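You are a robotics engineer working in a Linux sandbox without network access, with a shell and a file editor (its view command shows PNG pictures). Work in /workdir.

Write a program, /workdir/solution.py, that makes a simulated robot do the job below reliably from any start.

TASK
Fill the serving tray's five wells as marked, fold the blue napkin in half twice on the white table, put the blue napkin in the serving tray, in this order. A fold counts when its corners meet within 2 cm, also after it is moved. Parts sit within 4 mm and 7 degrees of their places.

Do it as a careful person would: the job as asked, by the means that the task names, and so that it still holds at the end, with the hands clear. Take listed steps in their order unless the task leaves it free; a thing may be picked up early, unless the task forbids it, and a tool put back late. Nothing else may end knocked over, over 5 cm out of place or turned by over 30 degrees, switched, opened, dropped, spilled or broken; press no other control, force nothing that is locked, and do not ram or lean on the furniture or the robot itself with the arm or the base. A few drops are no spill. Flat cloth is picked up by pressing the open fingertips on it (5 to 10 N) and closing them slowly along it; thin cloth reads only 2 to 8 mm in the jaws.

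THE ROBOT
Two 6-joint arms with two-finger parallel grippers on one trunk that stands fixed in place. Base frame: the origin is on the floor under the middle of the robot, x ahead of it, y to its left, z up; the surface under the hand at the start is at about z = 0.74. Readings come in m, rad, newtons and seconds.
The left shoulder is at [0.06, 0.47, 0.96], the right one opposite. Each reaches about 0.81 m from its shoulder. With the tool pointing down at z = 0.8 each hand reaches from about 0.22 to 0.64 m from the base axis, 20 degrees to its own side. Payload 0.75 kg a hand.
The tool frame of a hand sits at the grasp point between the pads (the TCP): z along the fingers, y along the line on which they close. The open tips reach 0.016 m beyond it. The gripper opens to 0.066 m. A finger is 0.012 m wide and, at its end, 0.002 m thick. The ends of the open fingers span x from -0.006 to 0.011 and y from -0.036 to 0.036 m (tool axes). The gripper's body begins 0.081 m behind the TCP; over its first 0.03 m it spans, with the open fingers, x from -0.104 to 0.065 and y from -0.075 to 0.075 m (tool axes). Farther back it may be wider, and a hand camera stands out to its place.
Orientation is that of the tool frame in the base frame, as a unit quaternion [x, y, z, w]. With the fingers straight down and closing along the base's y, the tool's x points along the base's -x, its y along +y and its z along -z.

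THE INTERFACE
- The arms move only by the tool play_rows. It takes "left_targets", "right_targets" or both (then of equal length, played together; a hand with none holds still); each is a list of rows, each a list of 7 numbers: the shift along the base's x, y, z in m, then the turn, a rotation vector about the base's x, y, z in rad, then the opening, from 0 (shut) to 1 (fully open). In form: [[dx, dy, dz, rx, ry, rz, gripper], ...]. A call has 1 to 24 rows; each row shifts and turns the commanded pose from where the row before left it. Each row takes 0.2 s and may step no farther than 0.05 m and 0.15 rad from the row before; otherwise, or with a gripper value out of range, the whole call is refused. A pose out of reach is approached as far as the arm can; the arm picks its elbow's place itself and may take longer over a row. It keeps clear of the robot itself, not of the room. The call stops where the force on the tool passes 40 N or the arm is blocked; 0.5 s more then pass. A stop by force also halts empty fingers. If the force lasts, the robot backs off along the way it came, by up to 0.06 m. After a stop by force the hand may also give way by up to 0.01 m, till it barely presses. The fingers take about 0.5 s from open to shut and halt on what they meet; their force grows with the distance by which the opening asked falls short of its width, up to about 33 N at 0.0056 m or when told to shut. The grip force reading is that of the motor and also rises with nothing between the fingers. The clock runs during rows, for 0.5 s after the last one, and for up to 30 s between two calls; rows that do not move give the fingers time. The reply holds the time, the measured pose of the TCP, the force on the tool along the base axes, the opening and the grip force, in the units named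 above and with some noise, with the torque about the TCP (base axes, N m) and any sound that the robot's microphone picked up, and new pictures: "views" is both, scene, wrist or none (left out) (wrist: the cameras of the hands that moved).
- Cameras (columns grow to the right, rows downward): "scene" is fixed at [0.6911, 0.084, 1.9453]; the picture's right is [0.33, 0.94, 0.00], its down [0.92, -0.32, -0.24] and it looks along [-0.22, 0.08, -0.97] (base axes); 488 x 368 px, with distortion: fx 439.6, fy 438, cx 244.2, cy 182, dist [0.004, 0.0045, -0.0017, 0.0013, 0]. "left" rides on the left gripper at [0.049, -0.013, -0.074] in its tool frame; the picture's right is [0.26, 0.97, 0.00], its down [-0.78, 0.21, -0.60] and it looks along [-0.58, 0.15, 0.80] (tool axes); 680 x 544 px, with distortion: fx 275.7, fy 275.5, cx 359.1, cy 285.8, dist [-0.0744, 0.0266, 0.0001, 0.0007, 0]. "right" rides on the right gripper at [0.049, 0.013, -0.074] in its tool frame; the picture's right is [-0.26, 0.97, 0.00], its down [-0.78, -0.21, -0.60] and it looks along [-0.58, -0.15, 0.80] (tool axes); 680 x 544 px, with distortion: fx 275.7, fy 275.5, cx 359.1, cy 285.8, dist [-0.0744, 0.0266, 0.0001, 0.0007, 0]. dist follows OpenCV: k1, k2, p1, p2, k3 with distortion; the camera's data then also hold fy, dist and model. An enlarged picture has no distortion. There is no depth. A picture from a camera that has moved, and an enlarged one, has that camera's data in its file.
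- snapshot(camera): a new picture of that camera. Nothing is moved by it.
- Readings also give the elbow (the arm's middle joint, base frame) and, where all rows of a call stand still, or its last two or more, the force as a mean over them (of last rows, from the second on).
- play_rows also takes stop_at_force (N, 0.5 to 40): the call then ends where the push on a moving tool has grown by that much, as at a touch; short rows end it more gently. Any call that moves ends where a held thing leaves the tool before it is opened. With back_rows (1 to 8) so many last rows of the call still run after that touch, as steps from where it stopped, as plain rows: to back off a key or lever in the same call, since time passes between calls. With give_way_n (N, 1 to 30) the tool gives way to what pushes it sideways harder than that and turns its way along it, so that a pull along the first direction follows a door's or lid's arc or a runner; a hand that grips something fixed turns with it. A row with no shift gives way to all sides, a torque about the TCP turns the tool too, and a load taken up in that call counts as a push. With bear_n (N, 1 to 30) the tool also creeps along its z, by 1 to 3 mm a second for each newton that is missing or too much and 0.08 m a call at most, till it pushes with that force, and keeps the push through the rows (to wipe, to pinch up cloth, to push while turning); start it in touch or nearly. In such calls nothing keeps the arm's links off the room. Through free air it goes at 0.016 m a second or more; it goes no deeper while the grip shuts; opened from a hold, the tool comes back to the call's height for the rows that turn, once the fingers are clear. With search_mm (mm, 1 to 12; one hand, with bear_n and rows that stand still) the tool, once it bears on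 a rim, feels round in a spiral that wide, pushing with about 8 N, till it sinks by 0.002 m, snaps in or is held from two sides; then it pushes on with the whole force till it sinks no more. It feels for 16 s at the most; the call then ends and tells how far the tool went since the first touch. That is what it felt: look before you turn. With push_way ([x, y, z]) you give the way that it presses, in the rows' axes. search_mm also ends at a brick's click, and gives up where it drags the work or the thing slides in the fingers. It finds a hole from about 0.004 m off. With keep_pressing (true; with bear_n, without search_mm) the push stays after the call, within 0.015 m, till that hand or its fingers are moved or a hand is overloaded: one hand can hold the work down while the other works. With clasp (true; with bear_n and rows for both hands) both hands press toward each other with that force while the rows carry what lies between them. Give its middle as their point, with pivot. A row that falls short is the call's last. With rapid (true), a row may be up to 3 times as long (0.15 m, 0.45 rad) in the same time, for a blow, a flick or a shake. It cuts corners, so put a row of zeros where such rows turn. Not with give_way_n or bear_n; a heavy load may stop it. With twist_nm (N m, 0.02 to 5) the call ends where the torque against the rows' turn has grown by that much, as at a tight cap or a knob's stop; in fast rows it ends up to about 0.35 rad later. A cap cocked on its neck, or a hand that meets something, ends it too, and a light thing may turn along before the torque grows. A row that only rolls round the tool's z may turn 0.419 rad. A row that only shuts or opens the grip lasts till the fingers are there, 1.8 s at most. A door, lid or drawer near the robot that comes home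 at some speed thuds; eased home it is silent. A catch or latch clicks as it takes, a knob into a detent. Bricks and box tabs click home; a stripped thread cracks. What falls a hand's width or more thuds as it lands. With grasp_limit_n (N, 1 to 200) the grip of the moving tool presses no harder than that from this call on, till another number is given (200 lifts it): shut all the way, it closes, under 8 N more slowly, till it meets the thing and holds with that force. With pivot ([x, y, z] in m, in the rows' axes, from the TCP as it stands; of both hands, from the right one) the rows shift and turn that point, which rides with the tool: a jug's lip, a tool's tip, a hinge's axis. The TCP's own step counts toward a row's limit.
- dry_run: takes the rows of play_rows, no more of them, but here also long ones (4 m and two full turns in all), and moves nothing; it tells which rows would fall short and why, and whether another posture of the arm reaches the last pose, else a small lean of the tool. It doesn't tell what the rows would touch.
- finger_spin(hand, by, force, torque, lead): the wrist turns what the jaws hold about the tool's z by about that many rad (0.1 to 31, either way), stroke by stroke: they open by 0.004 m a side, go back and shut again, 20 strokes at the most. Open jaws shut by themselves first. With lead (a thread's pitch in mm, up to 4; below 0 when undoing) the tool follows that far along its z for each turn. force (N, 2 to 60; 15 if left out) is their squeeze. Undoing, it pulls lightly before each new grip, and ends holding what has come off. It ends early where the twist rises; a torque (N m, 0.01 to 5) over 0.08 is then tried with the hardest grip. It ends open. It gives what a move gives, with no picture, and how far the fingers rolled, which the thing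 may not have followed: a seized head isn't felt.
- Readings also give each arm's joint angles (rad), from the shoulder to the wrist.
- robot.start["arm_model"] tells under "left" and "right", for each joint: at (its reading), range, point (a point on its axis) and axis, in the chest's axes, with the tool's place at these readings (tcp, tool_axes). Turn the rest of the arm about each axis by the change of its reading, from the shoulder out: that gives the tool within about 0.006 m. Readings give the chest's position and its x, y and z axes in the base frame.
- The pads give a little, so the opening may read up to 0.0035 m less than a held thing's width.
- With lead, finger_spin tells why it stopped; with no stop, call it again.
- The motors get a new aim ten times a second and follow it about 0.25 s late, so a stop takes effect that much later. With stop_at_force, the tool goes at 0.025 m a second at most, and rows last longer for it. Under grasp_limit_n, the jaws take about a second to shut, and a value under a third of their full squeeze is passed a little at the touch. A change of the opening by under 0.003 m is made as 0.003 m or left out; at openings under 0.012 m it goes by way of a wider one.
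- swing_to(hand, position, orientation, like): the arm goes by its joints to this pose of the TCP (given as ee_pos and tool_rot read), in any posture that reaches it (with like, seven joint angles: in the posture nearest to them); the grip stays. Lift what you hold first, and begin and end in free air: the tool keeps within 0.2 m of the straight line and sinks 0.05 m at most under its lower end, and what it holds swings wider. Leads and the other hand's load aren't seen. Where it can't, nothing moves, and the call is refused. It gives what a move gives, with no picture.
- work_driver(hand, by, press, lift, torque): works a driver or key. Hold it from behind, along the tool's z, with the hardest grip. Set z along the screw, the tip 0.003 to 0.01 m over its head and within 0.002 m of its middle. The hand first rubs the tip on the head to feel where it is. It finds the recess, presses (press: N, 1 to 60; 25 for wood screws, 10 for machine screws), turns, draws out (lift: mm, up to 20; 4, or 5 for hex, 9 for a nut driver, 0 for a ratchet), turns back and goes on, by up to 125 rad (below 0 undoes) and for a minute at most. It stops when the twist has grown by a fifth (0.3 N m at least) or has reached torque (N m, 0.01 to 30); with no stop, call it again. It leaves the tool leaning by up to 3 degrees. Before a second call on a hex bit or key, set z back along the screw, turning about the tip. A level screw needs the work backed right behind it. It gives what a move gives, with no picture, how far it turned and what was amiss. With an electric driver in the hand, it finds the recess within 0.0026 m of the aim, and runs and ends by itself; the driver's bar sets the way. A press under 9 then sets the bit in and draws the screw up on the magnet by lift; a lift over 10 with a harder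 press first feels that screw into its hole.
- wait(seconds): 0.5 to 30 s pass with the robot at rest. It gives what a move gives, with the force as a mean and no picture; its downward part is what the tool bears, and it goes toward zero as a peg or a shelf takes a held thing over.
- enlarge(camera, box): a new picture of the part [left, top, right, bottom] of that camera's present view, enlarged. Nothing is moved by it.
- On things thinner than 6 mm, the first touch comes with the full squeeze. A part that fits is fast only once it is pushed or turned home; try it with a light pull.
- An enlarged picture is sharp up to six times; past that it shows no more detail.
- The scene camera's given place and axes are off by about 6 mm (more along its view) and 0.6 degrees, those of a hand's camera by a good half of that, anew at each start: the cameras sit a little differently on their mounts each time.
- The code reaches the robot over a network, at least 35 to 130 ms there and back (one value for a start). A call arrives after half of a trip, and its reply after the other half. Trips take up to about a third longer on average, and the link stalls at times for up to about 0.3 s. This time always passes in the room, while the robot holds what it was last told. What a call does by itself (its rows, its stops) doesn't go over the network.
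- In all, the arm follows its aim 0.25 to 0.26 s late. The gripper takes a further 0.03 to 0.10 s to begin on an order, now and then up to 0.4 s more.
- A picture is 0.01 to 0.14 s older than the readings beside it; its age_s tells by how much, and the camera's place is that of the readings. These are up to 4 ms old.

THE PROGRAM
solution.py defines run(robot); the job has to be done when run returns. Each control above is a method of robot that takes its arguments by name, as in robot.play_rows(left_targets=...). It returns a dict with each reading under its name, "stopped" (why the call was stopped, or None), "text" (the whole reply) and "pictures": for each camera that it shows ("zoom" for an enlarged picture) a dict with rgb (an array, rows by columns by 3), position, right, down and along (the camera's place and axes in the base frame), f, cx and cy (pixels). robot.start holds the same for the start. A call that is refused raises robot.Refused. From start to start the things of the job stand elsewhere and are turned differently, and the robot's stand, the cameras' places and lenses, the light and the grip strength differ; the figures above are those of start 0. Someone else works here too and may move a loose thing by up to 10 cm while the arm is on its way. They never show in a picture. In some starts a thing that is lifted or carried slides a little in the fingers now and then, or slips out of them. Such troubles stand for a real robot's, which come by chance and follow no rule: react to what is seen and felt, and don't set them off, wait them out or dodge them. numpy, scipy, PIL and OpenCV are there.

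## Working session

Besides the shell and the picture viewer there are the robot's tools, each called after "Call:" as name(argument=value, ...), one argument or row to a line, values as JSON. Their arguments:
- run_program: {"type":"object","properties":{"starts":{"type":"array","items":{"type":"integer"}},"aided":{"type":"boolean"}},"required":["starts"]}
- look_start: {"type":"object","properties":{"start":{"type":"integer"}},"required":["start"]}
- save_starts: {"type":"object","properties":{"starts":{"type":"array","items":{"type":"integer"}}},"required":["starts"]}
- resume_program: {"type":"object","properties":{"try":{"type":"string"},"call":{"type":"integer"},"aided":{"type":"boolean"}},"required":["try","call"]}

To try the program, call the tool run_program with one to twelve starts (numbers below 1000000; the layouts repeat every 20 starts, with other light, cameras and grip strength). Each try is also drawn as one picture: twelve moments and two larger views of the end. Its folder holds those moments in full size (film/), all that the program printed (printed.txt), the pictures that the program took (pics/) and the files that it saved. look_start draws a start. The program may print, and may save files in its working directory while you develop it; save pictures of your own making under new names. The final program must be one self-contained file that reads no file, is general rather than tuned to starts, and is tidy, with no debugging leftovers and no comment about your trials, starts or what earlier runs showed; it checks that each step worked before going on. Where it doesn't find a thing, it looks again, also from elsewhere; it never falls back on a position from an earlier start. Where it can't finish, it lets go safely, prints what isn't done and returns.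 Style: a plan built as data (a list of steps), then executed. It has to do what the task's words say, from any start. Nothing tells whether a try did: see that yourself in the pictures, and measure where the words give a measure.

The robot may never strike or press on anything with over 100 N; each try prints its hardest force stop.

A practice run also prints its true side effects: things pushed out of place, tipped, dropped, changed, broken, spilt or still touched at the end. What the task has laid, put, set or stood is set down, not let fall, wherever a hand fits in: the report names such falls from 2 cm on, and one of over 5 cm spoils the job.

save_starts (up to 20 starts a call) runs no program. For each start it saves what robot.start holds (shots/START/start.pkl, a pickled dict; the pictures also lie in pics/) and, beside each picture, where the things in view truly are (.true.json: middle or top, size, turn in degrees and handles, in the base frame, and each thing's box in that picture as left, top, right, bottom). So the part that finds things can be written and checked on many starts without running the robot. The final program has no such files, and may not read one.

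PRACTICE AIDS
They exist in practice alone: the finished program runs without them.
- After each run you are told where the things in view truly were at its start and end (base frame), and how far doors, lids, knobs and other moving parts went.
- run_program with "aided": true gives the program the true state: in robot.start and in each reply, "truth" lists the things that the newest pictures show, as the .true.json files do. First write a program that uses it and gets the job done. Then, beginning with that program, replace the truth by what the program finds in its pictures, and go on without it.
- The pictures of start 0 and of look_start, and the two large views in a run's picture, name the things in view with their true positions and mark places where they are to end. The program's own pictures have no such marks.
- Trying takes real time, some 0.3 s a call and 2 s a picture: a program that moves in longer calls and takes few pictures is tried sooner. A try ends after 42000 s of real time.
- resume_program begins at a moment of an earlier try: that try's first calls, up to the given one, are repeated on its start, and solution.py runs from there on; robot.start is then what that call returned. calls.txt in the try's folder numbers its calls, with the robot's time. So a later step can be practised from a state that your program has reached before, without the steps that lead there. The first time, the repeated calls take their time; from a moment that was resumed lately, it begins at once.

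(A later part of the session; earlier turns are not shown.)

```bash
cd /workdir && sed -n 88,145p src/b_arm.py; cat src/d_tray_see.py
```

```text
        Plain rows keep the lead as it is. A row that moves the fingers gets a small shift, or it would wait for them.
        """
        rows, commands, aim, angles, opening = [], [self.command], self.aim, self.angles_for(self.aim), self.opening
        for reading, width in plan:
            if plain:
                command = nudged(reading, gap(self.aim, self.command))
            else:
                before, angles = angles, self.angles_for(reading)
                self.senses = np.clip(self.senses + wrap(angles - before) / 0.001, -1, 1)
                self.trim *= np.exp(-np.linalg.norm(gap(aim, reading)[:3]) / 0.1)
                command = nudged(reading, self.lead(angles) + self.trim)
            step = gap(commands[-1], command)
            if len(plan) > 2 and width != opening and np.linalg.norm(step[:2]) < 0.00095:
                step[:2] += unit(reading[:2, 0]) * np.copysign(0.001, step[:2] @ reading[:2, 0])
            step /= max(1.0, np.linalg.norm(step[:3]) / 0.0495, np.linalg.norm(step[3:]) / 0.148)
            rows.append([*step.tolist(), float(np.clip(width / FULL_OPENING, 0, 1))])
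            commands.append(nudged(commands[-1], step))
            aim, opening = reading, width
        return rows, commands[1:]

    def kinematics(self, angles):
        """The tool's pose at these joint angles, and how it moves with each of them."""
        frame, axes, points = np.eye(4), [], []
        for axis, point, change in zip(self.joint_axes, self.joint_points, angles - self.rest_angles):
            axes.append(frame[:3, :3] @ axis)
            points.append(apply(frame, point))
            rotation = cv2.Rodrigues(axis * change)[0]
            frame = frame @ pose(point - rotation @ point, rotation)
        tool = frame @ self.rest_tool
        return tool, np.r_[np.cross(axes, tool[:3, 3] - points).T, np.transpose(axes)]

    def angles_for(self, tool, wrist=None):
        """The joint angles that give this pose, with the elbow up and the wrist bent down (1), up (-1) or as it is."""
        reach = apply(tool, self.wrist) - self.shoulder
        rest_reach = self.joint_points[4] - self.shoulder
        swing = wrap(heading(reach) - heading(rest_reach)) * self.joint_axes[0, 2]
        angles = np.r_[self.rest_angles[0] + swing, 0.3, 1.6, 0.0, 1.2, 0.0]
        angles[5] = turn_vector(tool[:3, :3] @ self.kinematics(angles)[0][:3, :3].T) @ self.kinematics(angles)[1][3:, 5]
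        for _ in range(14):
            reached, slopes = self.kinematics(angles)
            step = np.linalg.solve(slopes.T @ slopes + 1e-5 * np.eye(6), slopes.T @ gap(reached, tool))
            angles = angles + step / max(1.0, 2.5 * abs(step).max())
            if abs(step).max() < 2e-4:
                break
        if angles[4] * (wrist or self.angles[4]) < 0:
            angles[3:] = angles[3:] * [1, -1, 1] + [np.pi, 0, np.pi]
        return np.r_[angles[:3], wrap(angles[3:])]

    def bring(self, angles, joints, point, target):
        """Changes these three of the angles till the point, given in the tool's frame, is at the target."""
        for _ in range(5):
            tool, slopes = self.kinematics(angles)
            moves = slopes[:3, joints] + np.cross(slopes[3:, joints].T, tool[:3, :3] @ point).T
            angles[joints] += np.linalg.solve(moves.T @ moves + 1e-5 * np.eye(3), moves.T @ (target - apply(tool, point)))
        return self.kinematics(angles)[0]

    def wrist_way(self, angles, wrist_angles, tips):


# ---------------------------------------------------------------- seeing the tray and its parts

# The tray's frame lies on the table under its middle, with x along the row of wells and y toward that row.
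TRAY_HALF = np.array([0.1495, 0.165])
BLOCK_Y, BLOCK_TOP, RIM_TOP, FLOOR_TOP, WELL_FLOOR = 0.075, 0.032, 0.0242, 0.006, 0.018
WELL_Y, LABEL_Y, LABEL_HALF = 0.1283, 0.087, np.array([0.02235, 0.00776])
BAY_MIDDLE, BAY_HALF = np.array([0.0, -0.0415, FLOOR_TOP]), np.array([0.141, 0.115])
TRAY_BOXES = np.array([[[-0.15, 0.073, 0], [0.15, 0.165, BLOCK_TOP]], [[-0.15, -0.165, 0], [0.15, -0.156, RIM_TOP]],
                       [[-0.15, -0.165, 0], [-0.141, 0.075, RIM_TOP]], [[0.141, -0.165, 0], [0.15, 0.075, RIM_TOP]],
                       [[-0.15, -0.165, 0], [0.15, 0.165, FLOOR_TOP]]])
WELL_LOOK, SIDE_LOOK = (0.45, 0.5, 0.5, 0.0), (0.5, 0.75, 0.9, 0.5)
CORNER_SIGNS = np.array([[-1, -1], [1, -1], [1, 1], [-1, 1]])

# A part's top is a bright ring as wide as its wall, or a cap with holes; hue is log(red / green) and log(blue / green)
# there. It is held depth below its top. Its well lies behind the label with its name, which has the given look.
Part = namedtuple("Part", "name radius foot height wall holes hue contrast depth well_x well_radius label")
GLASS = Part("juice glass", 0.028, 0.0245, 0.080, 0.0024, 0, (0.05, 0.0), 0.1, 0.009, -0.11246, 0.02733, (-0.46, -0.77, -0.91, 0.4))
DIP = Part("dip pot", 0.025, 0.0215, 0.046, 0.003, 0, (-0.4, -0.3), 0.3, 0.003, -0.04316, 0.02436, (0.09, -0.54, -0.36, 0.25))
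BUTTER = Part("butter pot", 0.0215, 0.018, 0.042, 0.003, 0, (0.15, -0.9), 0.3, 0.003, 0.02012, 0.02084, (-0.64, -0.76, -0.15, 0.35))
SALT = Part("salt shaker", 0.013, 0.013, 0.0535, 0.0, 6, (0.03, 0.0), 0.4, 0.011, 0.07341, 0.01531, (-0.69, -0.91, -1.03, 0.45))
PEPPER = Part("pepper shaker", 0.013, 0.013, 0.0535, 0.0, 3, (0.03, 0.0), 0.4, 0.011, 0.12135, 0.01518, (0.6, 0.43, 0.3, 0.0))
PARTS = (BUTTER, DIP, SALT, PEPPER, GLASS)
HOLE_RING, CAP_RISE = 0.0055, 0.0012
LEAST_MATCH = 0.3


def ring(count):
    angles = np.arange(count) * 2 * np.pi / count
    return np.stack([np.cos(angles), np.sin(angles), 0 * angles], 1)


def tray_edges(eye):
    """The tray's edges as seen from this point, all in the tray's frame."""
    edges = Edges()
    for part in PARTS:
        edges += Edges.circle([part.well_x, WELL_Y, BLOCK_TOP], part.well_radius, WELL_LOOK, 24)
        corners = np.c_[[part.well_x, LABEL_Y] + CORNER_SIGNS * LABEL_HALF, [BLOCK_TOP] * 4]
        for index, count in enumerate((11, 4, 11, 4)):
            edges += Edges.line(corners[index], corners[(index + 1) % 4], part.label, count)
    x, y = TRAY_HALF
    corners = np.array([[-x, -y], [x, -y], [x, BLOCK_Y], [x, y], [-x, y], [-x, BLOCK_Y]])
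    for start, end in zip(corners, np.roll(corners, -1, 0)):
        facing = np.cross([*(end - start), 0], UP)[:2] @ (eye[:2] - start) > 0
        height = 0 if facing else BLOCK_TOP if min(start[1], end[1]) >= BLOCK_Y else RIM_TOP
        edges += Edges.line([*start, height], [*end, height], SIDE_LOOK, int(np.linalg.norm(end - start) / 0.008))
    return edges


def spot_tray(view):
    """The tray's frame, roughly: where its brown shape and its two coloured labels match the picture best."""
    plan = Map(view, (0.0, -0.6), (1.1, 0.85), TABLE_Z + RIM_TOP, 0.005)
    red, green, blue = np.moveaxis(np.log(plan.shade + 0.03), -1, 0)
    brown = np.clip((red - blue - 0.15) / 0.15, 0, 1) * (green < -0.6) * (red > green)
    layers = np.dstack([brown, blue > -0.4, green - red > 0.25, (green - blue > 0.5) & (green > -0.8)]).astype(np.float32)
    offsets = np.arange(-48, 49) * plan.cell
    options = []
    for yaw in np.radians(np.arange(0, 360, 4)):
        local = (grid(offsets, offsets, [0]) @ turn(UP * yaw)).reshape(len(offsets), len(offsets), 3)[..., :2]
        beyond = (abs(local) - TRAY_HALF).max(-1)
        labels = [(abs(local - [part.well_x, LABEL_Y]) < LABEL_HALF + 0.002).all(-1) for part in (DIP, BUTTER)]
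        shapes = [beyond < 0, (beyond > 0) & (beyond < 0.02), *labels]
        template = np.dstack([shape * weight / shape.sum() for shape, weight in zip(shapes, (3, 1, 0.6, 0.6))])
        _, score, _, cell = cv2.minMaxLoc(cv2.matchTemplate(layers, template.astype(np.float32), cv2.TM_CCORR))
        options.append((score, yaw, plan.place(np.add(cell, 48))[0]))
    _, yaw, middle = max(options, key=lambda option: option[0])
    return flat(middle, yaw)


def fit_tray(view, frame):
    """The tray's frame from a rough one, and how far the scene camera has to be moved for its size to be right.

    None if the tray is not there.
    """
    camera = inverse(frame) @ view.camera
    edges, shifts = tray_edges(camera[:3, 3]), np.arange(-0.018, 0.0181, 0.003)
    rough = best_camera(view, edges, camera, np.zeros(3), grid(shifts, shifts, [0], [0], [0], 4 * shifts), 3)
    steps = np.c_[np.eye(6)[:, [0, 1, 5]] * [0.01, 0.01, 0.05], np.r_[0.015 * unit(rough[:3, 3]), 0, 0, 0]]
    fit = Fit(view, lambda x: edges, lambda x: nudged(rough, steps @ x, np.zeros(3)), np.zeros(4), (5, 3, 3))
    note("tray fit", fit.count, round(fit.share, 2), 1e3 * steps @ fit.x)
    if fit.share < 0.45:
        return None
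    frame = view.camera @ inverse(nudged(rough, steps[:, :3] @ fit.x[:3], np.zeros(3)))
    return frame, frame[:3, :3] @ steps[:3, 3] * fit.x[3]


def circle_colours(view, frame, steps, radii, count):
    """The log colours on circles round the frame's origin after each of the steps, and where the first is in view."""
    circles = (np.reshape(radii, (-1, 1, 1)) * ring(count)).reshape(-1, 3) @ frame[:3, :3].T
    points = frame[:3, 3] + steps[:, None, :3] + circles + np.cross(steps[:, None, 3:], circles)
    pixels = view.project(points).reshape(len(steps), len(radii), count, 2)
    return np.log(view.colour(pixels) + 8), view.sees(pixels[:, 0])


def top_match(view, part, frame, steps, width):
    """How well the picture shows the part's top after each of these steps from the frame at its middle; 1 is best."""
    radii = part.radius + np.array([width, -width, width - part.wall, -width - part.wall][:4 if part.wall else 2])
    colours, seen = circle_colours(view, frame, steps, radii, 36)
    hues = colours[:, 1, :, ::2] - colours[:, 1, :, 1:2]
    light = colours[..., 1:].mean(-1) if part.hue[1] > -0.1 else colours[..., 1]
    rises = [light[:, 1] - light[:, 0]] + ([light[:, 2] - light[:, 3]] if part.wall else [])
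    rise = np.mean([np.maximum(np.tanh(rise / part.contrast), -0.4) for rise in rises], 0)
    return (rise * np.exp(-((hues - part.hue) ** 2).sum(-1) / 0.3) * seen).sum(1) / np.maximum(seen.sum(1), 22)


def outline(view, part, frame, count=48):
    """Points round the part as the camera sees it with its top at the frame, and the directions that lead out of it."""
    rims = apply(frame, np.r_[part.radius * ring(32), part.foot * ring(32) - UP * part.height])
    hull = rims[cv2.convexHull(view.project(rims).astype(np.float32), returnPoints=False)[:, 0]]
    hull = np.r_[hull, hull[:1]]
    ways = np.r_[0, np.cumsum(np.linalg.norm(np.diff(view.project(hull), axis=0), axis=1))]
    points = np.stack([np.interp(np.arange(count) * ways[-1] / count, ways, values) for values in hull.T], 1)
    return points, unit(np.cross(np.roll(points, -1, 0) - np.roll(points, 1, 0), points - view.camera[:3, 3]))


def outline_match(view, part, frame, steps, width):
    """How well the picture shows the part's outline after each of the steps, against any background."""
    points, outward = outline(view, part, frame)
    points = points + steps[:, None, :3] + np.cross(steps[:, None, 3:], points - frame[:3, 3])
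    pixels = [view.project(points + side * 0.7 * width * outward) for side in (-1, 1)]
    inner, outer = (np.log(view.colour(each) + 8) for each in pixels)
    seen = view.sees(pixels[1])
    return (np.tanh(np.linalg.norm(inner - outer, axis=-1) / 0.5) * seen).sum(1) / np.maximum(seen.sum(1), 24)


def close_match(view, part, frame, steps, width):
    """The same from near by: by both edges of a rim, by the holes in a cap, or by the outline if the cap is edge-on."""
    if part.wall:
        radii = part.radius + 0.45 * np.array([width, -width] * 2) - [0, 0, part.wall, part.wall]
        colours, _ = circle_colours(view, frame, steps, radii, 48)
        return np.tanh(np.linalg.norm(colours[:, ::2] - colours[:, 1::2], axis=-1) / (2 * part.contrast)).mean((1, 2))
    if unit(view.camera[:3, 3] - frame[:3, 3]) @ frame[:3, 2] < 0.5:
        return outline_match(view, part, frame, steps, width)
    colours, _ = circle_colours(view, frame @ pose(UP * CAP_RISE), steps, HOLE_RING + np.array([0, -0.002, 0.002]), 48)
    light = colours.mean(-1)
    dark = np.tanh((light[:, 1:].min(1) - light[:, 0]) / 0.5)
    dark -= np.maximum(np.roll(dark, 3, 1), np.roll(dark, -3, 1)).clip(0)
    return dark.clip(0).reshape(len(steps), part.holes, -1).mean(1).max(1)


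def refine_top(view, part, frame, ways, reach, match=top_match):
    """The frame of the part's top, sought up to reach along each of the ways (steps of length 1), and its match."""
    for spacing, width in ((0.0015 if match is top_match else 0.001, 0.0014), (0.0004, 0.001), (0.00015, 0.0008)):
        offsets = spacing * np.arange(-round(reach / spacing), round(reach / spacing) + 1)
        steps = grid(*[offsets] * len(ways)) @ ways
        scores = match(view, part, frame, steps, width)
        frame, reach = nudged(frame, steps[scores.argmax()]), spacing
    return frame, scores.max()


def side_light(views, part, top):
    """How light the part's side is, from the pictures that show it."""
    lights, weights = [], []
    for view in views:
        eye = view.camera[:3, 3] - top[:3, 3]
        pixels = view.project(top[:3, 3] + part.radius * level(heading(eye)) - np.outer(np.linspace(0.02, 0.04, 6), UP))
        lights.append(view.colour(pixels)[:, 2].mean() / view.white)
        weights.append(view.sees(pixels).all() * np.clip(np.linalg.norm(eye[:2]) - part.radius, 0, 0.4 * eye[2]) / eye[2])
    return np.average(lights, weights=np.square(weights) + 1e-9)


def ground_height(points):
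    """How high a part stands at these places in the tray's frame: on the table, in the bay, on the block or in a well."""
    on_tray = (abs(points[:, :2]) < TRAY_HALF).all(1)
    in_well = np.min([np.hypot(points[:, 0] - part.well_x, points[:, 1] - WELL_Y) for part in PARTS], 0) < 0.012
    return np.select([in_well, on_tray & (points[:, 1] > BLOCK_Y), on_tray], [WELL_FLOOR + 0.003, BLOCK_TOP, FLOOR_TOP], 0.0)


def spot_parts(view, parts, tray, reach, taken):
    """The frames of these parts' tops within reach of the tray's bay, apart from the places that are taken."""
    offsets = np.arange(-reach, reach, 0.002)
    places = grid(offsets, offsets, [0]) + BAY_MIDDLE * [1, 1, 0]
    places = apply(tray, places + np.outer(ground_height(places), UP))
    found = {}
    for part in parts:
        free, frame = places, pose(UP * part.height)
        for other, top in {**taken, **found}.items():
            free = free[np.linalg.norm((free - top[:3, 3])[:, :2], axis=1) > 0.9 * (part.radius + other.radius)]
        steps = np.c_[free, 0 * free]
        scores = np.concatenate([top_match(view, part, frame, chunk, 0.0015) for chunk in np.array_split(steps, 20)])
        top, score = refine_top(view, part, nudged(frame, steps[scores.argmax()]), np.eye(6)[:2], 0.003)
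        note("spotted", part.name, round(score, 2), 1e3 * top[:3, 3])
        if score > LEAST_MATCH:
            found[part] = top
    return found
```

```bash
cd /workdir && cat src/e_fill.py
```

```text
# ---------------------------------------------------------------- filling the wells

DOWN = [0, 0, -1]
PAD = np.array([0.0025, 0.0, 0.0])
CRUISE_Z = TABLE_Z + 0.138
PARKS = {"left": ([0.24, 0.56, 1.0], [0.12, 0.70, 1.0]), "right": ([0.24, -0.50, 1.0], [0.12, -0.66, 1.0])}
ROBOT_PLATE = np.array([[[-0.3, -0.7, 0.0], [0.19, 0.7, 0.84]]])
HAND_BOXES = np.array([[[-0.026, -0.076, -0.098], [0.026, 0.076, -0.068]], [[-0.106, -0.023, -0.135], [-0.03, 0.023, -0.092]],
                       [[0.02, -0.03, -0.088], [0.066, 0.03, -0.062]], [[-0.03, -0.03, -0.23], [0.03, 0.03, -0.098]]])
HAND_POINTS = np.concatenate([grid(*np.linspace(low, high, 5).T) for low, high in HAND_BOXES])


def hand_points(opening):
    """Points on the hand, in the tool's frame."""
    fingers = [(x, side * (opening / 2 + 0.003 + 0.34 * back), TIP[2] - back) for back in np.arange(0, 0.085, 0.007)
               for x in np.linspace(-0.002 - 0.35 * back, 0.009 + 0.2 * back, 3) for side in (-1, 1)]
    return np.r_[HAND_POINTS, fingers]


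def box_distance(points, boxes):
    beyond = np.maximum(boxes[:, 0] - points[:, None], points[:, None] - boxes[:, 1])
    return np.linalg.norm(np.maximum(beyond, 0), axis=2).min()


def cruising(arm, tool):
    """This pose, raised if need be till the hand clears all that stands on the table."""
    return arm.leaning(raised(tool, max(0.0, CRUISE_Z - tool[2, 3])), spare=0.008)


def park(body, arms, place=0):
    """Takes the hands out of the scene camera's way."""
    body.travel({arm: [cruising(arm, arm.tool), pose(PARKS[arm.name][place], pointing_down(-0.3 * arm.hand))] for arm in arms})


class Tray:
    """Where the tray stands and where the top of each part is; the parts' frames are kept in the tray's frame."""

    def __init__(self):
        self.frame, self.tops, self.seated = np.eye(4), {}, set()

    def top(self, part):
        return self.frame @ self.tops[part]

    def seat(self, part):
        """Where the part's top is when it stands in its well."""
        return self.frame @ pose([part.well_x, WELL_Y, WELL_FLOOR + part.height])

    def is_seated(self, view, part):
        top, match = refine_top(view, part, self.seat(part), np.eye(6)[:2], 0.006)
        note("seated?", part.name, round(match, 2), 1e3 * gap(self.seat(part), top)[:2])
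        return match > LEAST_MATCH and np.linalg.norm(gap(self.seat(part), top)[:2]) < 0.004

    def put(self, part, top):
        self.tops[part] = inverse(self.frame) @ top

    def survey(self, body):
        """Finds the tray and its parts from above, with the arms parked elsewhere if something is missing."""
        for place in range(2):
            park(body, body.arms.values(), place)
            rough = spot_tray(body.scene_view())
            view = body.scene_view(apply(rough, np.c_[CORNER_SIGNS * (TRAY_HALF + 0.04), np.zeros(4)]))
            found = fit_tray(view, rough)
            if found is None:
                continue
            self.frame, shift = found
            body.scene_shift += shift
            view.camera[:3, 3] += shift
            tops = {part: self.seat(part) for part in PARTS if self.is_seated(view, part)}
            self.seated = set(tops)
            for reach in (0.17, 0.28):
                missing = [part for part in PARTS if part not in tops]
                tops.update(spot_parts(view, missing, self.frame, reach, tops))
            self.tops = {part: inverse(self.frame) @ top for part, top in tops.items()}
            if len(tops) == len(PARTS):
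                break
        if not self.tops:
            raise Trouble("the tray and its parts are not in sight")
        return view

    def look(self, body, arm, loose=0.001):
        """The hand camera's picture, placed by the tray's edges in it; None if they are not where they should be."""
        view = body.hand_view(arm)
        for part in self.tops:
            ends = [apply(self.top(part), part.radius * ring(12) - UP * depth) for depth in (0, part.height)]
            cv2.fillConvexPoly(view.hidden, cv2.convexHull(view.project(np.concatenate(ends)).astype(np.int32)), 1)
        for slide in (loose, 0.004):
            moved = arm.take_bearings(view, lambda eye: tray_edges(apply(inverse(self.frame), eye)).moved(self.frame), slide)
            if moved is not None:
                self.frame = moved @ self.frame
                return body.hand_view(arm)
        return None

    def clearance(self, points, apart=None):
        """How near these points come to the tray and the parts other than apart."""
        local = apply(inverse(self.frame), points)
        distances = [box_distance(local, TRAY_BOXES)]
        for part, top in self.tops.items():
            if part != apart:
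                beyond = np.c_[np.linalg.norm(local[:, :2] - top[:2, 3], axis=1) - part.radius, local[:, 2] - top[2, 3]]
                distances.append(np.linalg.norm(np.maximum(beyond, 0), axis=1).min())
        return min(distances)


def get_bearings(body, tray):
    """Finds the tray and the parts, learns how the left hand truly lies, and tells the two shakers apart."""
    arm, views = body.left, [tray.survey(body)]
    for turned, aside in ((-0.7, 0.03), (0.7, -0.03), (0.0, 0.06), (-1.4, -0.06)):
        middle = tray.frame[:3, 3] + UP * 0.165
        yaw = arm.bearing(middle) + turned
        over = arm.leaning(pose(middle + aside * np.cross(UP, level(arm.bearing(middle))), pointing_down(yaw)), spare=0.03)
        body.travel({arm: over}, {arm: FULL_OPENING}, views="wrist")
        views += filter(None, [tray.look(body, arm)])
        if len(views) > 2:
            break
    if len(views) < 2:
        raise Trouble("the left hand's camera does not find the tray")
    loose = [part for part in (PEPPER, SALT) if part in tray.tops and part not in tray.seated]
    lights = sorted((side_light(views, part, tray.top(part)), index) for index, part in enumerate(loose))
    note("shakers", lights)
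    if len(loose) == 2:
        tray.tops[PEPPER], tray.tops[SALT] = [tray.tops[loose[index]] for _, index in lights]
    elif loose and not tray.seated & {PEPPER, SALT}:
        tray.tops[SALT if lights[0][0] > 0.24 else PEPPER] = tray.tops.pop(loose[0])


def holding(part, top, axes):
    """The tool's pose when it holds the part whose top is there."""
    return pose(top[:3, 3] - UP * part.depth - axes[:3, :3] @ PAD, axes)


def wide_opening(part):
    return min(FULL_OPENING, 2 * part.radius + 0.022)


def choose_grips(arm, tray, part, tried):
    """The tool's axes for taking the part and for seating it: equally leant, in reach, clear, and with a good view.

    Those like the tried ones are shunned.
    """
    landmarks = apply(tray.frame, tray_edges(UP).points)

    def options(top, lean, opening):
        for yaw in np.radians(np.arange(0, 360, 12)):
            tool = holding(part, top, pointing_down(yaw, lean))
            if not arm.reaches(tool, 0.012):
                continue
            points = apply(tool, hand_points(opening))
            room = min(tray.clearance(points, part), box_distance(points, ROBOT_PLATE))
            seen = apply(inverse(tool @ arm.mount), landmarks)
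            in_view = (abs(seen[:, 0]) < 1.1 * seen[:, 2]) & (abs(seen[:, 1] + 0.6 * seen[:, 2]) < 0.4 * seen[:, 2])
            if room > 0.002:
                again = sum(np.linalg.norm(gap(tool, other)) < 0.3 for other in tried)
                strain = 12 * max(0.0, arm.span(tool) - 0.54)
                yield 0.008 / min(room, 0.014) + 20 / (in_view.sum() + 8) + 0.4 * again + strain, arm.angles_for(tool)[5], tool

    choices = []
    for lean in np.radians([0, 8, -8, 16, -16, 22, -22, 28, -28, 33, -33, 38, -38, 43, -43]):
        if choices and min(choice[0] for choice in choices) < 1.4 + 1.5 * abs(lean):
            break
        if part.holes and lean < -0.3:
            continue
        places = list(options(tray.seat(part), lean, 2 * part.radius + 0.008))
        for cost, roll, pick in options(tray.top(part), lean, wide_opening(part)) if places else ():
            choices += [(cost + more + 1.5 * abs(lean) + 0.2 * abs(end - roll) + 0.05 * abs(roll - arm.angles[5]), pick, place)
                        for more, end, place in places if abs(end - roll) < 2.2]
    if not choices:
        raise Trouble(f"there is no room to hold the {part.name}")
    cost, pick, place = min(choices, key=lambda choice: choice[0])
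    note("grips", part.name, round(cost, 2), "lean", np.degrees(np.arccos(min(1, -pick[2, 2]))).round(), np.sign(pick[2, 0]), np.degrees([arm.angles_for(t)[5] for t in (pick, place)]), "room", round(1e3 * tray.clearance(apply(pick, hand_points(wide_opening(part))), part)), round(1e3 * tray.clearance(apply(place, hand_points(2 * part.radius + 0.008)), part)))
    return pick, place


def take_part(body, tray, part, axes):
    """Grips the part where it stands; returns the frame of its top in the tool's frame, or None if that failed."""
    arm = body.left

    def over(height):
        return raised(holding(part, tray.top(part), axes), height + part.depth + TIP[2])

    def sight(*searches):
        view, top = tray.look(body, arm) or body.hand_view(arm), tray.top(part)
        for match, reach in searches:
            top, score = refine_top(view, part, top, np.eye(6)[:2], reach, match)
            note("sighted", part.name, round(score, 2), 1e3 * gap(tray.top(part), top)[:2], 1e3 * gap(holding(part, top, axes), arm.tool)[:3])
            if score < LEAST_MATCH:
                return False
        tray.put(part, top)
        return True

    body.travel({arm: [cruising(arm, arm.tool), cruising(arm, over(0.02)), over(0.02)]}, {arm: wide_opening(part)}, views="wrist")
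    if not sight((top_match, 0.015)):
        return None
    if np.linalg.norm(gap(arm.tool, over(0.02))[:2]) > 0.006:
        body.travel({arm: over(0.016)})
    body.ease(arm, PAD, apply(over(0.005), PAD), 0.012, views="wrist")
    if not sight((top_match, 0.005), (close_match, 0.003)):
        return None
    goal = apply(tray.top(part), -UP * part.depth)
    if not body.ease(arm, PAD, goal, 0.012) and apply(arm.tool, PAD)[2] < goal[2] + 0.005:
        body.grip({arm: 0.0}, rows=3, views="wrist")
        if abs(arm.width - 2 * part.radius + 0.001) < 0.005 and sight((close_match, 0.005)):
            return inverse(arm.tool) @ tray.top(part)
        body.grip({arm: wide_opening(part)})
    body.move({arm: raised(arm.tool, 0.04)}, step=0.02)
    return None


def carry_way(arm, tray, part, held, goal):
    """The lowest way to the goal on which the hand and the part in it clear the other things."""
    foot = apply(held, np.concatenate([part.radius * ring(12) - UP * share * part.height for share in (0.5, 1)]))
    points = np.r_[hand_points(arm.width), foot]
    for height in np.arange(goal[2, 3], goal[2, 3] + 0.09, 0.008):
        ends = [raised(tool, max(0.0, height - tool[2, 3])) for tool in (arm.tool, goal)]
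        if min(tray.clearance(apply(tool, points), part) for tool in straight(*ends, 0.01)[:-1] or ends) > 0.012:
            break
    return [*ends, goal]


def find_in_hand(view, part, top, across):
    """The frame of the held part's top, expected at top, with across the line on which the fingers close.

    None if the part has tilted or slid too far to be seated.
    """
    keep("hand", view, part, top, across)
    ways = np.array([[*np.cross(across, UP), 0, 0, 0], [*UP, 0, 0, 0], [0, 0, 0, *(25 * across)]])
    slid, best = refine_top(view, part, top, ways if part.wall else np.eye(6)[:2], 0.008, close_match)
    same, step = close_match(view, part, top, np.zeros((1, 6)), 0.0008)[0], gap(top, slid)
    note("in hand", round(same, 2), round(best, 2), 1e3 * step)
    if same > max(LEAST_MATCH, best - 0.15):
        return top
    slight = np.linalg.norm(step[3:]) < 0.06 if part.wall else np.linalg.norm(step[:2]) < 0.003
    return slid if slight and best > LEAST_MATCH else None


def seat_part(body, tray, part, held, axes):
    """Lowers the held part into its well and lets go; False, with the hand raised, if it slides or does not go in."""
    arm, depth = body.left, BLOCK_TOP - WELL_FLOOR

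    def over_well():
        top = pose(tray.seat(part)[:3, 3] + UP * (depth + 0.018), axes[:3, :3] @ held[:3, :3])
        return nudged(top, np.r_[0, 0, 0, np.cross(top[:3, 2], UP)]) @ inverse(held)

    def rim():
        return apply(tray.frame, [part.well_x, WELL_Y, BLOCK_TOP])

    def foot():
        """The place of the part's foot from the middle of the well's rim, by a look at both."""
        nonlocal held
        tray.put(part, arm.tool @ held)
        view = tray.look(body, arm) if arm.width > part.radius else None
        top = view and find_in_hand(view, part, arm.tool @ held, arm.tool[:3, 1])
        if top is None:
            raise Trouble(f"the {part.name} or the tray has moved")
        held = inverse(arm.tool) @ top
        note("foot", part.name, 1e3 * (apply(top, -UP * part.height) - rim()))
        return apply(top, -UP * part.height) - rim()

    def lower(height):
        body.ease(arm, apply(held, -UP * part.height), rim() + UP * height, 0.004, views="wrist")
        return foot()

    def enters():
        for height in (0.006, 0.004, 0.003, 0.002):
            if np.linalg.norm(lower(height)[:2]) < 0.0008:
                break
        if lower(-0.005)[2] > -0.0025:
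            return False
        body.ease(arm, apply(held, -UP * part.height), rim() + UP * (0.001 - depth), 0.004)
        reached = apply(arm.tool @ held, -UP * part.height) - rim(); note("reached", 1e3 * reached)
        return reached[2] < -0.0085 and np.linalg.norm(reached[:2]) < 0.003

    try:
        body.travel({arm: carry_way(arm, tray, part, held, over_well())}, step=0.03, views="wrist")
        if np.linalg.norm(foot()[:2]) > 0.006:
            body.travel({arm: over_well()})
        lower(0.011)
        if not any(enters() for _ in range(3)):
            raise Trouble(f"the {part.name} is caught on the rim")
    except Trouble as trouble:
        print(f"Trying again: {trouble}.")
        note("NOT SEATED", trouble)
        body.move({arm: raised(arm.tool, 0.03)}, step=0.015)
        return False
    body.grip({arm: 2 * part.radius + 0.008}, rows=2)
    body.travel({arm: raised(arm.aim_tool, 0.045)}, step=0.015, views="wrist")
    tray.put(part, tray.seat(part))
    return True


def put_back(body, tray, part, held, grip):
    """Stands the held part where it was taken; grip is the tool's pose of that moment in the tray's frame."""
    arm = body.left
    if arm.width > part.radius and tray.look(body, arm) is None:
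        tray.survey(body)
    if arm.width > part.radius:
        body.travel({arm: carry_way(arm, tray, part, held, raised(tray.frame @ grip, 0.045))}, step=0.03)
        body.travel({arm: raised(tray.frame @ grip, 0.012)}, step=0.015)
        body.grip({arm: 0.0}, rows=7, bear_n=2, push_way=DOWN)
    body.grip({arm: wide_opening(part)}, rows=4)
    body.move({arm: raised(arm.tool, 0.045)}, step=0.015)


def fill_well(body, tray, part):
    """Takes the part to its well; if it is not where it was seen, slides or is lost, it is sought and taken again."""
    arm, tried = body.left, []
    for attempt in range(7):
        if attempt:
            get_bearings(body, tray)
        if part in tray.tops and part not in tray.seated:
            pick, place = choose_grips(arm, tray, part, tried)
            tried += [pick, place]
            held = take_part(body, tray, part, pick)
            if held is None:
                continue
            grip = inverse(tray.frame) @ arm.tool
            if not seat_part(body, tray, part, held, place):
                put_back(body, tray, part, held, grip)
            elif tray.is_seated(tray.look(body, arm) or body.hand_view(arm), part):
                tray.seated.add(part)
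        if part in tray.seated:
            return
    raise Trouble(f"the {part.name} is not in its well")
```

```bash
cd /workdir && cat src/f_fold.py
```

```text
# ---------------------------------------------------------------- taking hold of cloth

# A pinch: the tool's pose and opening as the fingertips meet the table, and its pose at each width while they shut.
Pinch = namedtuple("Pinch", "tool opening at")
X, Y = np.eye(3)[:2]
THINNEST_HOLD = 0.0009


def astride(arm, point, yaw, opening, spare=0.012):
    """A pinch in which both fingers gather the cloth toward the point between them."""
    tool = tip_at(point, pointing_down(yaw))
    tool = arm.leaning(tool, tool[:3, 1], spare)
    return Pinch(tool, opening, lambda width: tool)


def nip(anchor, outward, opening, axes, tilt, lag):
    """A pinch in which one finger stays on the cloth at the anchor and the other one sweeps the border up against it.

    The hand tilts, so that the sweeping finger keeps to the bare table.
    """
    tilted = turn(np.cross(UP, outward) * tilt)

    def at(width):
        sweeper = on_table(anchor) + outward * (width - lag * min(1, (opening - width) / 0.018)) + UP * 0.006 * abs(axes[2, 0])
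        return tip_at(sweeper - tilted @ outward * width / 2, tilted @ axes[:3, :3])

    return Pinch(at(opening), opening, at)


def backed_off(arm, tool):
    return arm.leaning(raised(tool @ pose(-0.05 * UP), 0.045), tool[:3, 1], 0.006)


def lift_off(body, arms):
    body.move({arm: [raised(arm.tool, 0.025), backed_off(arm, arm.tool)] for arm in arms}, step=0.025)


def press(body, edges, pinches, force, hover, tries=1, **options):
    """Presses the open fingertips on the cloth; False if the hand cameras do not find its edges where they were.

    With more than one try, a hand that lands off its place or with one finger higher is set down anew.
    """
    body.travel({arm: [cruising(arm, arm.tool), backed_off(arm, each.tool)] for arm, each in pinches.items()},
                {arm: each.opening for arm, each in pinches.items()}, views="wrist")
    goals = {}
    for arm, each in pinches.items():
        if arm.take_bearings(body.hand_view(arm), lambda eye: edges, 0.002 * (hover > 0.02)) is None:
            return False
        out = level(arm.bearing(each.tool[:3, 3]))
        give = np.r_[-(0.0004 + 0.00045 * force) * out, 0.009 * np.cross(UP, out)]
        goals[arm] = raised(nudged(each.tool, give, apply(each.tool, TIP)), hover)
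    for left_over in range(tries)[::-1]:
        body.travel(goals)
        body.play({arm: [arm.reading_for(goal)] * (6 + int(hover / 0.003)) for arm, goal in goals.items()},
                  bear_n=force, push_way=DOWN, views="wrist", **options)
        for arm, goal in list(goals.items()):
            tool = pinches[arm].tool
            error = np.r_[(apply(arm.tool, TIP) - apply(tool, TIP)) * [1, 1, 0], gap(tool, arm.tool)[3:]]
            note("pressed", arm.name, 1e3 * (apply(arm.tool, TIP) - apply(tool, TIP)), np.degrees(error[3:]))
            goals[arm] = nudged(goal, -0.8 * error, apply(goal, TIP))
            if abs(error[:3] @ tool[:3, 1]) < 0.002 and abs(error[3:] @ np.cross(UP, tool[:3, 1])) < 0.0095:
                del goals[arm]
        if not goals or not left_over:
            return True
        lift_off(body, goals)


def drag(body, edges, holds, shift, force):
    """Presses the open fingertips on the cloth and draws it along by the shift, or till it is taut."""
    if press(body, edges, holds, force, 0.012):
        body.play({arm: straight(arm.aim, pose(arm.aim[:3, 3] + shift, arm.aim), 0.006) for arm in holds}, bear_n=force, push_way=DOWN)
        for arm, each in holds.items(): note("dragged", arm.name, 1e3 * (apply(arm.tool, TIP) - apply(each.tool, TIP)))
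        lift_off(body, holds)


def pinch(body, edges, pinches, force, hover, tries=1):
    """Shuts the pressed fingertips along the cloth; False, with the cloth let go again, if one has caught nothing."""
    def sweep(shares):
        widths = {arm: np.r_[np.linspace(each.opening, 0.013, 11), np.zeros(4)][shares] for arm, each in pinches.items()}
        ways = {arm: [nudged(arm.aim, gap(each.at(arm.opening), each.at(width))) for width in widths[arm]] for arm, each in pinches.items()}
        body.play(ways, widths, bear_n=force, push_way=DOWN, views="wrist")

    if not press(body, edges, pinches, force, hover, tries):
        return False
    sweep(np.arange(1, 15))
    for arm, each in pinches.items(): note("closed", arm.name, 1e3 * (apply(arm.tool, TIP) - apply(each.at(0), TIP)), np.degrees(gap(each.at(0), arm.tool)[3:]), "WIDTH", round(1e3 * arm.width, 1))
    nap("closed")
    missed = [arm for arm in pinches if arm.width < THINNEST_HOLD]
    if missed:
        lift_off(body, missed)
        pinches = {arm: each for arm, each in pinches.items() if arm not in missed}
        if pinches:
            sweep(np.arange(10, -1, -1))
            lift_off(body, pinches)
    return not missed


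def check_hold(arms):
    if min(arm.width for arm in arms) < THINNEST_HOLD:
        raise Trouble("the napkin has slipped out of the fingers")


def let_go(body, arm, outward, opening, way_off=((0, 0.03), (0, 0.08))):
    """Opens the hand so that the finger on the cloth's side stays and the held tail can fall outward.

    Then the hand leaves by these steps outward and up.
    """
    apart = arm.tool[:3, 1] * np.sign(arm.tool[:3, 1] @ outward)
    widths = np.linspace(0.014, opening, 4)
    tools = [pose(arm.tool[:3, 3] + apart * width / 2, arm.tool) for width in widths]
    body.play({arm: [arm.reading_for(tool) for tool in tools]}, {arm: widths}, views="wrist")
    nap("opened")
    body.move({arm: [arm.leaning(pose(out * outward + height * UP) @ tools[-1], spare=0.004) for out, height in way_off]}, step=0.015, views="wrist")


# ---------------------------------------------------------------- the first fold

CREASE_X, HANGING = 0.364, 0.1575
SCOOP_WAYS = np.radians([-42, -50, -86])
SCOOP_LEAN, SCOOP_OPENING, SCOOP_HEIGHT, HOLD_LEAN = np.radians(57), 0.055, 0.005, np.radians(47)


def scooping(tip, way, lean, opening):
    """The tool with one finger under the other and the lower one's tip at this point, leant along the heading way."""
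    tilt = turn(np.cross(level(way), UP) * lean)
    return tip_at(tip + tilt @ level(way) * opening / 2, tilt @ pointing_down(way - np.pi / 2))


def lower_tip(arm):
    return apply(arm.tool, TIP - Y * arm.width / 2)


def draw_clear(body, tray, cloth):
    """Draws the open napkin to the right if it lies too near the tray for the left hand; True if it lay clear."""
    arm, (frame, _) = body.right, cloth.box()
    side = cloth.border(frame[:3, 3], frame[:3, 1])
    hand = apply(astride(body.left, side - 0.024 * frame[:3, 1], heading(-frame[:3, 1]), 0.05).tool, hand_points(0.05))
    for way in np.arange(0, 0.12, 0.01):
        if min(tray.clearance(points - way * Y) for points in (hand, cloth.outline)) > 0.018 + 0.015 * (way > 0):
            break
    note("draw clear", way)
    hold = astride(arm, cloth.border(frame[:3, 3], -frame[:3, 1]) + 0.035 * frame[:3, 1], heading(frame[:3, 1]), 0.062)
    if way:
        drag(body, cloth.edges, {arm: hold}, -(way + 0.008) * Y, 4)
    return not way


def smooth(body, cloth):
    """Draws the open napkin's near half toward the robot, so that a ridge in its middle flattens out."""
    frame, _ = cloth.box()
    points = {arm: apply(frame, [-0.08, -0.13 * arm.hand, 0]) for arm in body.arms.values()}
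    drag(body, cloth.edges, {arm: astride(arm, point, arm.bearing(point), 0.05) for arm, point in points.items()}, -0.045 * frame[:3, 0], 4)


def take_sides(body, tray, weave):
    """Pinches the open napkin at the middles of its left and right side; returns the two pinches."""
    left, right, ridged = body.left, body.right, False
    for attempt in range(8):
        park(body, body.arms.values(), attempt % 2)
        try:
            cloth = see_napkin(body, 0.0015)
            if ridged:
                ridged = False
                smooth(body, cloth)
                continue
            if attempt < 3 and not draw_clear(body, tray, cloth):
                continue
            weave.learn(cloth); map_truth(weave)
        except Trouble:
            continue
        points = {left: weave.at(0, HALF_SIDE - 0.024), right: weave.at(0, 0.018 - HALF_SIDE)}
        line = points[left] - points[right]
        pinches = {arm: astride(arm, point, heading(line * arm.hand), 0.047) for arm, point in points.items()}
        if pinch(body, cloth.edges, pinches, 4, 0.01, 4):
            return pinches
        ridged = True
    raise Trouble("the open napkin is not found or not caught")


def crease_end(arm, tray):
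    """How far to the left the folded napkin can be held, with room for the hand to lie low along its end."""
    def hand(ahead, way, lean=SCOOP_LEAN, opening=SCOOP_OPENING):
        tool = scooping(np.array([CREASE_X + ahead, 0.17 * ahead, TABLE_Z + 0.004]), way, lean, opening)
        return apply(tool, np.r_[hand_points(opening), arm.wrist + grid(*[[-0.04, 0, 0.04]] * 3)])

    points = np.concatenate([hand(0, SCOOP_WAYS[0]), hand(0.04, SCOOP_WAYS[1]), hand(0.085, SCOOP_WAYS[1]),
                             *[hand(0.13, way) for way in np.linspace(*SCOOP_WAYS[1:], 4)], hand(0.13, SCOOP_WAYS[2], HOLD_LEAN, 0)])
    return next((y for y in np.arange(0.045, -0.04, -0.005) if tray.clearance(points + y * Y) > 0.016), -0.04)


def fold_once(body, tray, weave):
    """Hangs the napkin by the middles of its sides and lays it down doubled, with the crease toward the robot.

    The left hand turns its wrist over on the way, and stays with its lower finger under the crease's end.
    """
    left, right = body.left, body.right
    spots = {arm: each.tool for arm, each in take_sides(body, tray, weave).items()}
    origin = flat(apply(spots[left], TIP), heading(apply(spots[left], TIP) - apply(spots[right], TIP)) - np.pi / 2)
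    left_y = crease_end(left, tray); note("left_y", left_y)

    def hands(frame):
        return {arm: arm.leaning(frame @ inverse(origin) @ spot, spare=0.012) for arm, spot in spots.items()}

    def above(ahead, height, roll=0.0):
        return pose([CREASE_X + ahead, left_y, TABLE_Z + height] + left.shift * [1, 1, 0], turn(-Y * roll))

    body.travel({arm: raised(arm.tool, 0.04) for arm in spots}, step=0.02)
    run = 1.18 * HANGING + 0.03
    top, start = pose(origin[:3, 3] - 0.02 * X + UP * (HANGING + 0.024), origin), above(run, HANGING + 0.024, 0.13)
    poses = [hands(frame) for frame in [between(origin, top, 0.5), top] + [between(top, start, k / 4) for k in range(1, 5)]]
    body.move({arm: [each[arm] for each in poses] for arm in spots}, step=0.025, rest=2, views="wrist")
    nap("hanging")
    check_hold(spots)
    frames = [start]
    for frame in (above(run / 2 + 0.015, HANGING / 2 + 0.02, 0.2), above(0.03, 0.018, 0.26), above(0, 0.009, 0.26)):
        frames += straight(frames[-1], frame, 0.018)
    poses = [hands(frame) for frame in frames]
    tips = np.array([apply(each[left], TIP) for each in poses])
    last = left.reading_for(scooping(tips[-1], SCOOP_WAYS[0], np.radians(44), 0), -1)
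    tips += np.linspace(apply(left.aim, TIP) - tips[0], apply(last, TIP) - tips[-1], len(tips))
    wrist = left.angles_for(last, -1)[3:]
    way = left.wrist_way(left.angles_for(left.aim), [wrist[0], 0.2, wrist[2]], [tips[0]] * 10)
    body.play({left: way + way[-1:]})
    over = left.wrist_way(left.angles_for(way[-1], 1), [wrist[0], -0.2, wrist[2]], [tips[0]] * 2)[-1]
    body.swing(left, over, -1)
    way = left.wrist_way(left.angles_for(over, -1), wrist, tips[1:])
    body.play({left: way + way[-1:], right: [right.reading_for(each[right]) for each in poses[1:]]}, views="wrist")
    nap("laid")
    check_hold(spots)
    if left.angles[4] > 0:
        raise Trouble("the left wrist did not stay turned over")
    body.move({right: raised(right.tool, 0.003)}, {right: 0.02}, rest=1)
    away = [hands(above(*place))[right] for place in ((-0.022, 0.02, 0.13), (-0.03, 0.05), (-0.02, 0.1))]
    body.move({right: away}, step=0.025)
    strip = see_strip(body, weave)
    spread("fold1", weave.frame)
    sides = apply(inverse(weave.frame), [strip.border(weave.at(0.06, y), way * weave.frame[:3, 0]) for y in (-0.14, 0.1) for way in (-1, 1)])
    note("sides", ints(sides[:, 0]))
    if np.ptp(sides[:, 0]) > HALF_SIDE + 0.035:
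        raise Trouble("the corners of the first fold do not meet")


def see_strip(body, weave):
    """Looks at the napkin folded once, with the right hand out of the way, and finds the frame of its upper layer."""
    for place in (0, 1):
        park(body, [body.right], place)
        try:
            strip = see_napkin(body, 0.0035)
            frame, sides = strip.box()
            weave.follow(strip, frame @ pose([sides[0] / 2 - HALF_SIDE - 0.004, 0, 0]), lambda threads: threads[:, 0] > 0.05)
            return strip
        except Trouble:
            if place:
                raise


def flat_edges(strip, weave, left_end):
    """The edges of the upper layer's squares where it lies flat, up to this far to the left."""
    local = apply(inverse(weave.frame), strip.edges.points)
    return strip.edges[(local[:, 0] > 0.04) & (local[:, 1] < left_end)]


# ---------------------------------------------------------------- the second fold

OPEN_TAIL = 0.036


def take_open_corner(body, tray, weave):
    """Slides the left hand's lower finger along under the strip's end and shuts on both layers near the open corner.

    The right hand holds the strip down meanwhile.
    """
    arm, opening = body.left, SCOOP_OPENING
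    for attempt in range(3):
        strip = see_strip(body, weave)
        pin = astride(body.right, weave.at(0.1, -0.03), heading(weave.frame[:3, 1]), 0.06)
        if press(body, flat_edges(strip, weave, 0.13), {body.right: pin}, 3, 0.012, keep_pressing=True):
            break
    frame = weave.frame
    first, (plough, last) = SCOOP_WAYS[0], SCOOP_WAYS[1:] + heading(frame[:3, 0])
    start = lower_tip(arm)
    low = on_table(start) + UP * SCOOP_HEIGHT + 0.006 * level(first)
    goal = weave.at(HALF_SIDE - 0.042, HALF_SIDE - 0.023) + UP * SCOOP_HEIGHT
    state("pinned", arm, low, frame)
    shares = np.linspace(0.2, 1, 5)
    tools = [scooping(start + (low - start) * share, first, np.radians(44 + 13 * share ** 2), opening * share) for share in shares]
    body.play({arm: [arm.reading_for(tool) for tool in tools + tools[-1:]]}, {arm: [0.0, *np.maximum(opening * shares, 0.013)]}, views="wrist")
    state("open", arm, low, frame)
    arm.correct()
    turned = low + 0.3 * (goal - low) + 0.35 * frame[:3, 1] * ((goal - low) @ frame[:3, 1])
    tools = [scooping(low + share * (turned - low), first + share * (plough - first), SCOOP_LEAN, opening) for share in shares]
    body.glide(arm, tools + [scooping(tip, plough, SCOOP_LEAN, opening) for tip in ((turned + goal) / 2, goal)], 0.008, views="wrist")
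    state("slid", arm, goal, frame)
    body.glide(arm, [scooping(goal, way, SCOOP_LEAN, opening) for way in np.linspace(plough, last, 8)[1:]], 0.01, views="wrist")
    state("round", arm, goal, frame)
    widths, shares = [*np.linspace(opening, 0.013, 5)[1:], 0.0, 0.0, 0.0], [0.3, 0.55, 0.8, 1, 1, 1, 1]
    tools = [scooping(goal + UP * share * (0.011 - SCOOP_HEIGHT), last, SCOOP_LEAN + share * (HOLD_LEAN - SCOOP_LEAN), width)
             for share, width in zip(shares, widths)]
    body.play({arm: [arm.reading_for(tool) for tool in tools]}, {arm: widths}, views="wrist")
    state("shut", arm, goal, frame)
    lift_off(body, [body.right])
    check_hold([arm])


def take_closed_corner(body, weave):
    """Nips the crease's left end with the right hand; returns where the nipped place lay, and how far from the end."""
    arm = body.right
    for depth in V["depths"]:
        strip = see_strip(body, weave)
        across, along = weave.frame[:3, 0], weave.frame[:3, 1]
        anchor = strip.border(weave.at(0, HALF_SIDE - 0.045), -across) + V["across"] * across + (0.045 - depth) * along
        state("seen", body.left, weave.at(HALF_SIDE, HALF_SIDE), weave.frame)
        outward = level(heading(along) + np.radians(V["ryaw"]))
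        hold = nip(anchor, outward, depth + 0.023, pointing_down(heading(outward) - np.pi / 2, np.radians(V["rlean"])), V["rtilt"], V["rlag"])
        if pinch(body, flat_edges(strip, weave, 0.12), {arm: hold}, V["rforce"], 0.016):
            hands(body)
            body.move({arm: tip_at(anchor + 0.004 * across + 0.04 * UP, hold.tool)}, step=0.015, rest=1, views="wrist")
            note("test lift", round(1e3 * arm.width, 1))
            if arm.width > THINNEST_HOLD + 0.0003:
                return anchor, depth
            body.move({arm: tip_at(anchor + 0.01 * UP, hold.tool)}, step=0.015)
            let_go(body, arm, outward, 0.04)
    raise Trouble("the napkin's closed corner is not caught")


def follow_end(body, weave):
    """Shifts and turns the weave's frame to where the strip's right end has slid, if that end is in sight."""
    points, along = weave.at(np.array([0.08, 0.16]), -HALF_SIDE), weave.frame[:3, 1]
    area = points[0, :2] - 0.14, points[0, :2] + 0.14
    view = body.scene_view(grid(*np.transpose(area), [TABLE_Z]))
    with suppress(Trouble):
        cloth = Cloth(view, TABLE_Z + 0.002, area)
        ends = np.array([cloth.border(point, -along, 0.008) for point in points]); note("end slid", ints((ends - points) @ along))
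        if abs(ends - points).max() < 0.025:
            weave.frame = pose(ends[1] - points[1] + 0.002 * along) @ weave.frame


def fold_again(body, tray, weave):
    """Lifts the strip's left end by both corners, draws the strip along, and lays that end over on the other one."""
    left, right = body.left, body.right
    see_strip(body, weave)
    held = (weave.at(HALF_SIDE, HALF_SIDE) - apply(left.tool, TIP)) @ weave.frame[:3, :3]; note("held", ints(held))
    anchor, depth = take_closed_corner(body, weave)
    tips = {right: anchor, left: on_table(apply(left.tool, TIP))}
    across = weave.frame[:3, 0]
    origin = flat(tips[left], heading(across))
    holds = {arm: inverse(origin) @ tip_at(tip + (arm is right) * 0.002 * across, arm.tool) for arm, tip in tips.items()}

    def carry(frames, step, leads=((0, 0),) * 3, **options):
        """Takes both holds through the frames, the right one ahead and higher by the leads."""
        body.travel({arm: [arm.leaning(frame @ pose(np.r_[0, -lead, rise] * (arm is right)) @ hold, spare=0.004)
                           for frame, (lead, rise) in zip(frames, leads)] for arm, hold in holds.items()}, step=step, **options)
        hands(body)
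        check_hold(holds)

    def laid(back, height):
        return flat(weave.at(HALF_SIDE, -HALF_SIDE), heading(weave.frame[:3, 0])) @ pose([-held[0] - 0.001, OPEN_TAIL + back, height])

    carry([origin @ pose([0, 0, 0.05])], 0.02, views="wrist")
    top = pose([origin[0, 3], 0.14 + left.shift[1], TABLE_Z + 0.19])
    carry([origin @ pose([0, 0.01, 0.11]), top], 0.025, [V["draw"]] * 2, views="wrist")
    drawn = see_napkin(body, 0.0035)
    end = drawn.outline[drawn.outline[:, 1] < drawn.outline[:, 1].min() + 0.06]
    guess = flat([end[:, 0].max() - HALF_SIDE - 0.003, end[:, 1].min() + HALF_SIDE + 0.005], 0.0)
    weave.follow(drawn, guess, lambda threads: (threads[:, 0] > 0.05) & (threads[:, 1] < -0.06))
    state("drawn", left, weave.at(HALF_SIDE, -HALF_SIDE), weave.frame); note("yaw", np.degrees(heading(weave.frame[:3, 0])), np.degrees(heading(across)))
    holds[right][:2, 3] += [V["rx"], depth - OPEN_TAIL + V["rtail"] - apply(inverse(origin), anchor)[1]]
    for index, stage in enumerate(V["lay"]):
        if index:
            state("half", left, weave.at(HALF_SIDE, -HALF_SIDE), weave.frame)
        if index in V["looks"]:
            follow_end(body, weave)
        carry([laid(*place[:2]) for place in stage], 0.012 if index == len(V["lay"]) - 1 else 0.02, [place[2:] for place in stage], views="both")
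    state("laid", left, weave.at(HALF_SIDE, -HALF_SIDE), weave.frame)
    let_go(body, right, -weave.frame[:3, 1], 0.044)
    park(body, [right])
    let_go(body, left, -weave.frame[:3, 1], 0.046, V["off"])
    spread("left off", weave.frame)
    body.move({left: left.leaning(top @ holds[left], spare=0.004)})
    body.swing(left, left.reading_for(pose([0.36, 0.25, 1.0], pointing_down(-1.6)), 1), 1)
    under = weave.at(np.array([0, HALF_SIDE]), -HALF_SIDE)
    see_square(body, weave, 0.0)
    misses = weave.at(np.array([0, -HALF_SIDE]), HALF_SIDE) - under
    say("FOLD2 misses closed, open", ints(misses[:, :2]))
    if np.linalg.norm(misses, axis=1).max() > 0.035:
        raise Trouble("the corners of the second fold do not meet")


def see_square(body, weave, floor):
    """Looks at the napkin folded twice, with the hands out of the way, and finds the frame of its upper layer."""
    for place in (0, 1):
        park(body, body.arms.values(), place)
        try:
            square = see_napkin(body, floor + 0.007)
            frame, sides = square.box()
            guess = frame @ pose([sides[0] / 2 - HALF_SIDE - 0.005, HALF_SIDE + 0.005 - sides[1] / 2, 0], turn(np.pi * UP))
            weave.follow(square, guess, lambda threads: (threads[:, 0] < -0.05) & (threads[:, 1] > 0.05))
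            return square
        except Trouble as t:
            note("see_square", t)
            if place:
                raise
```

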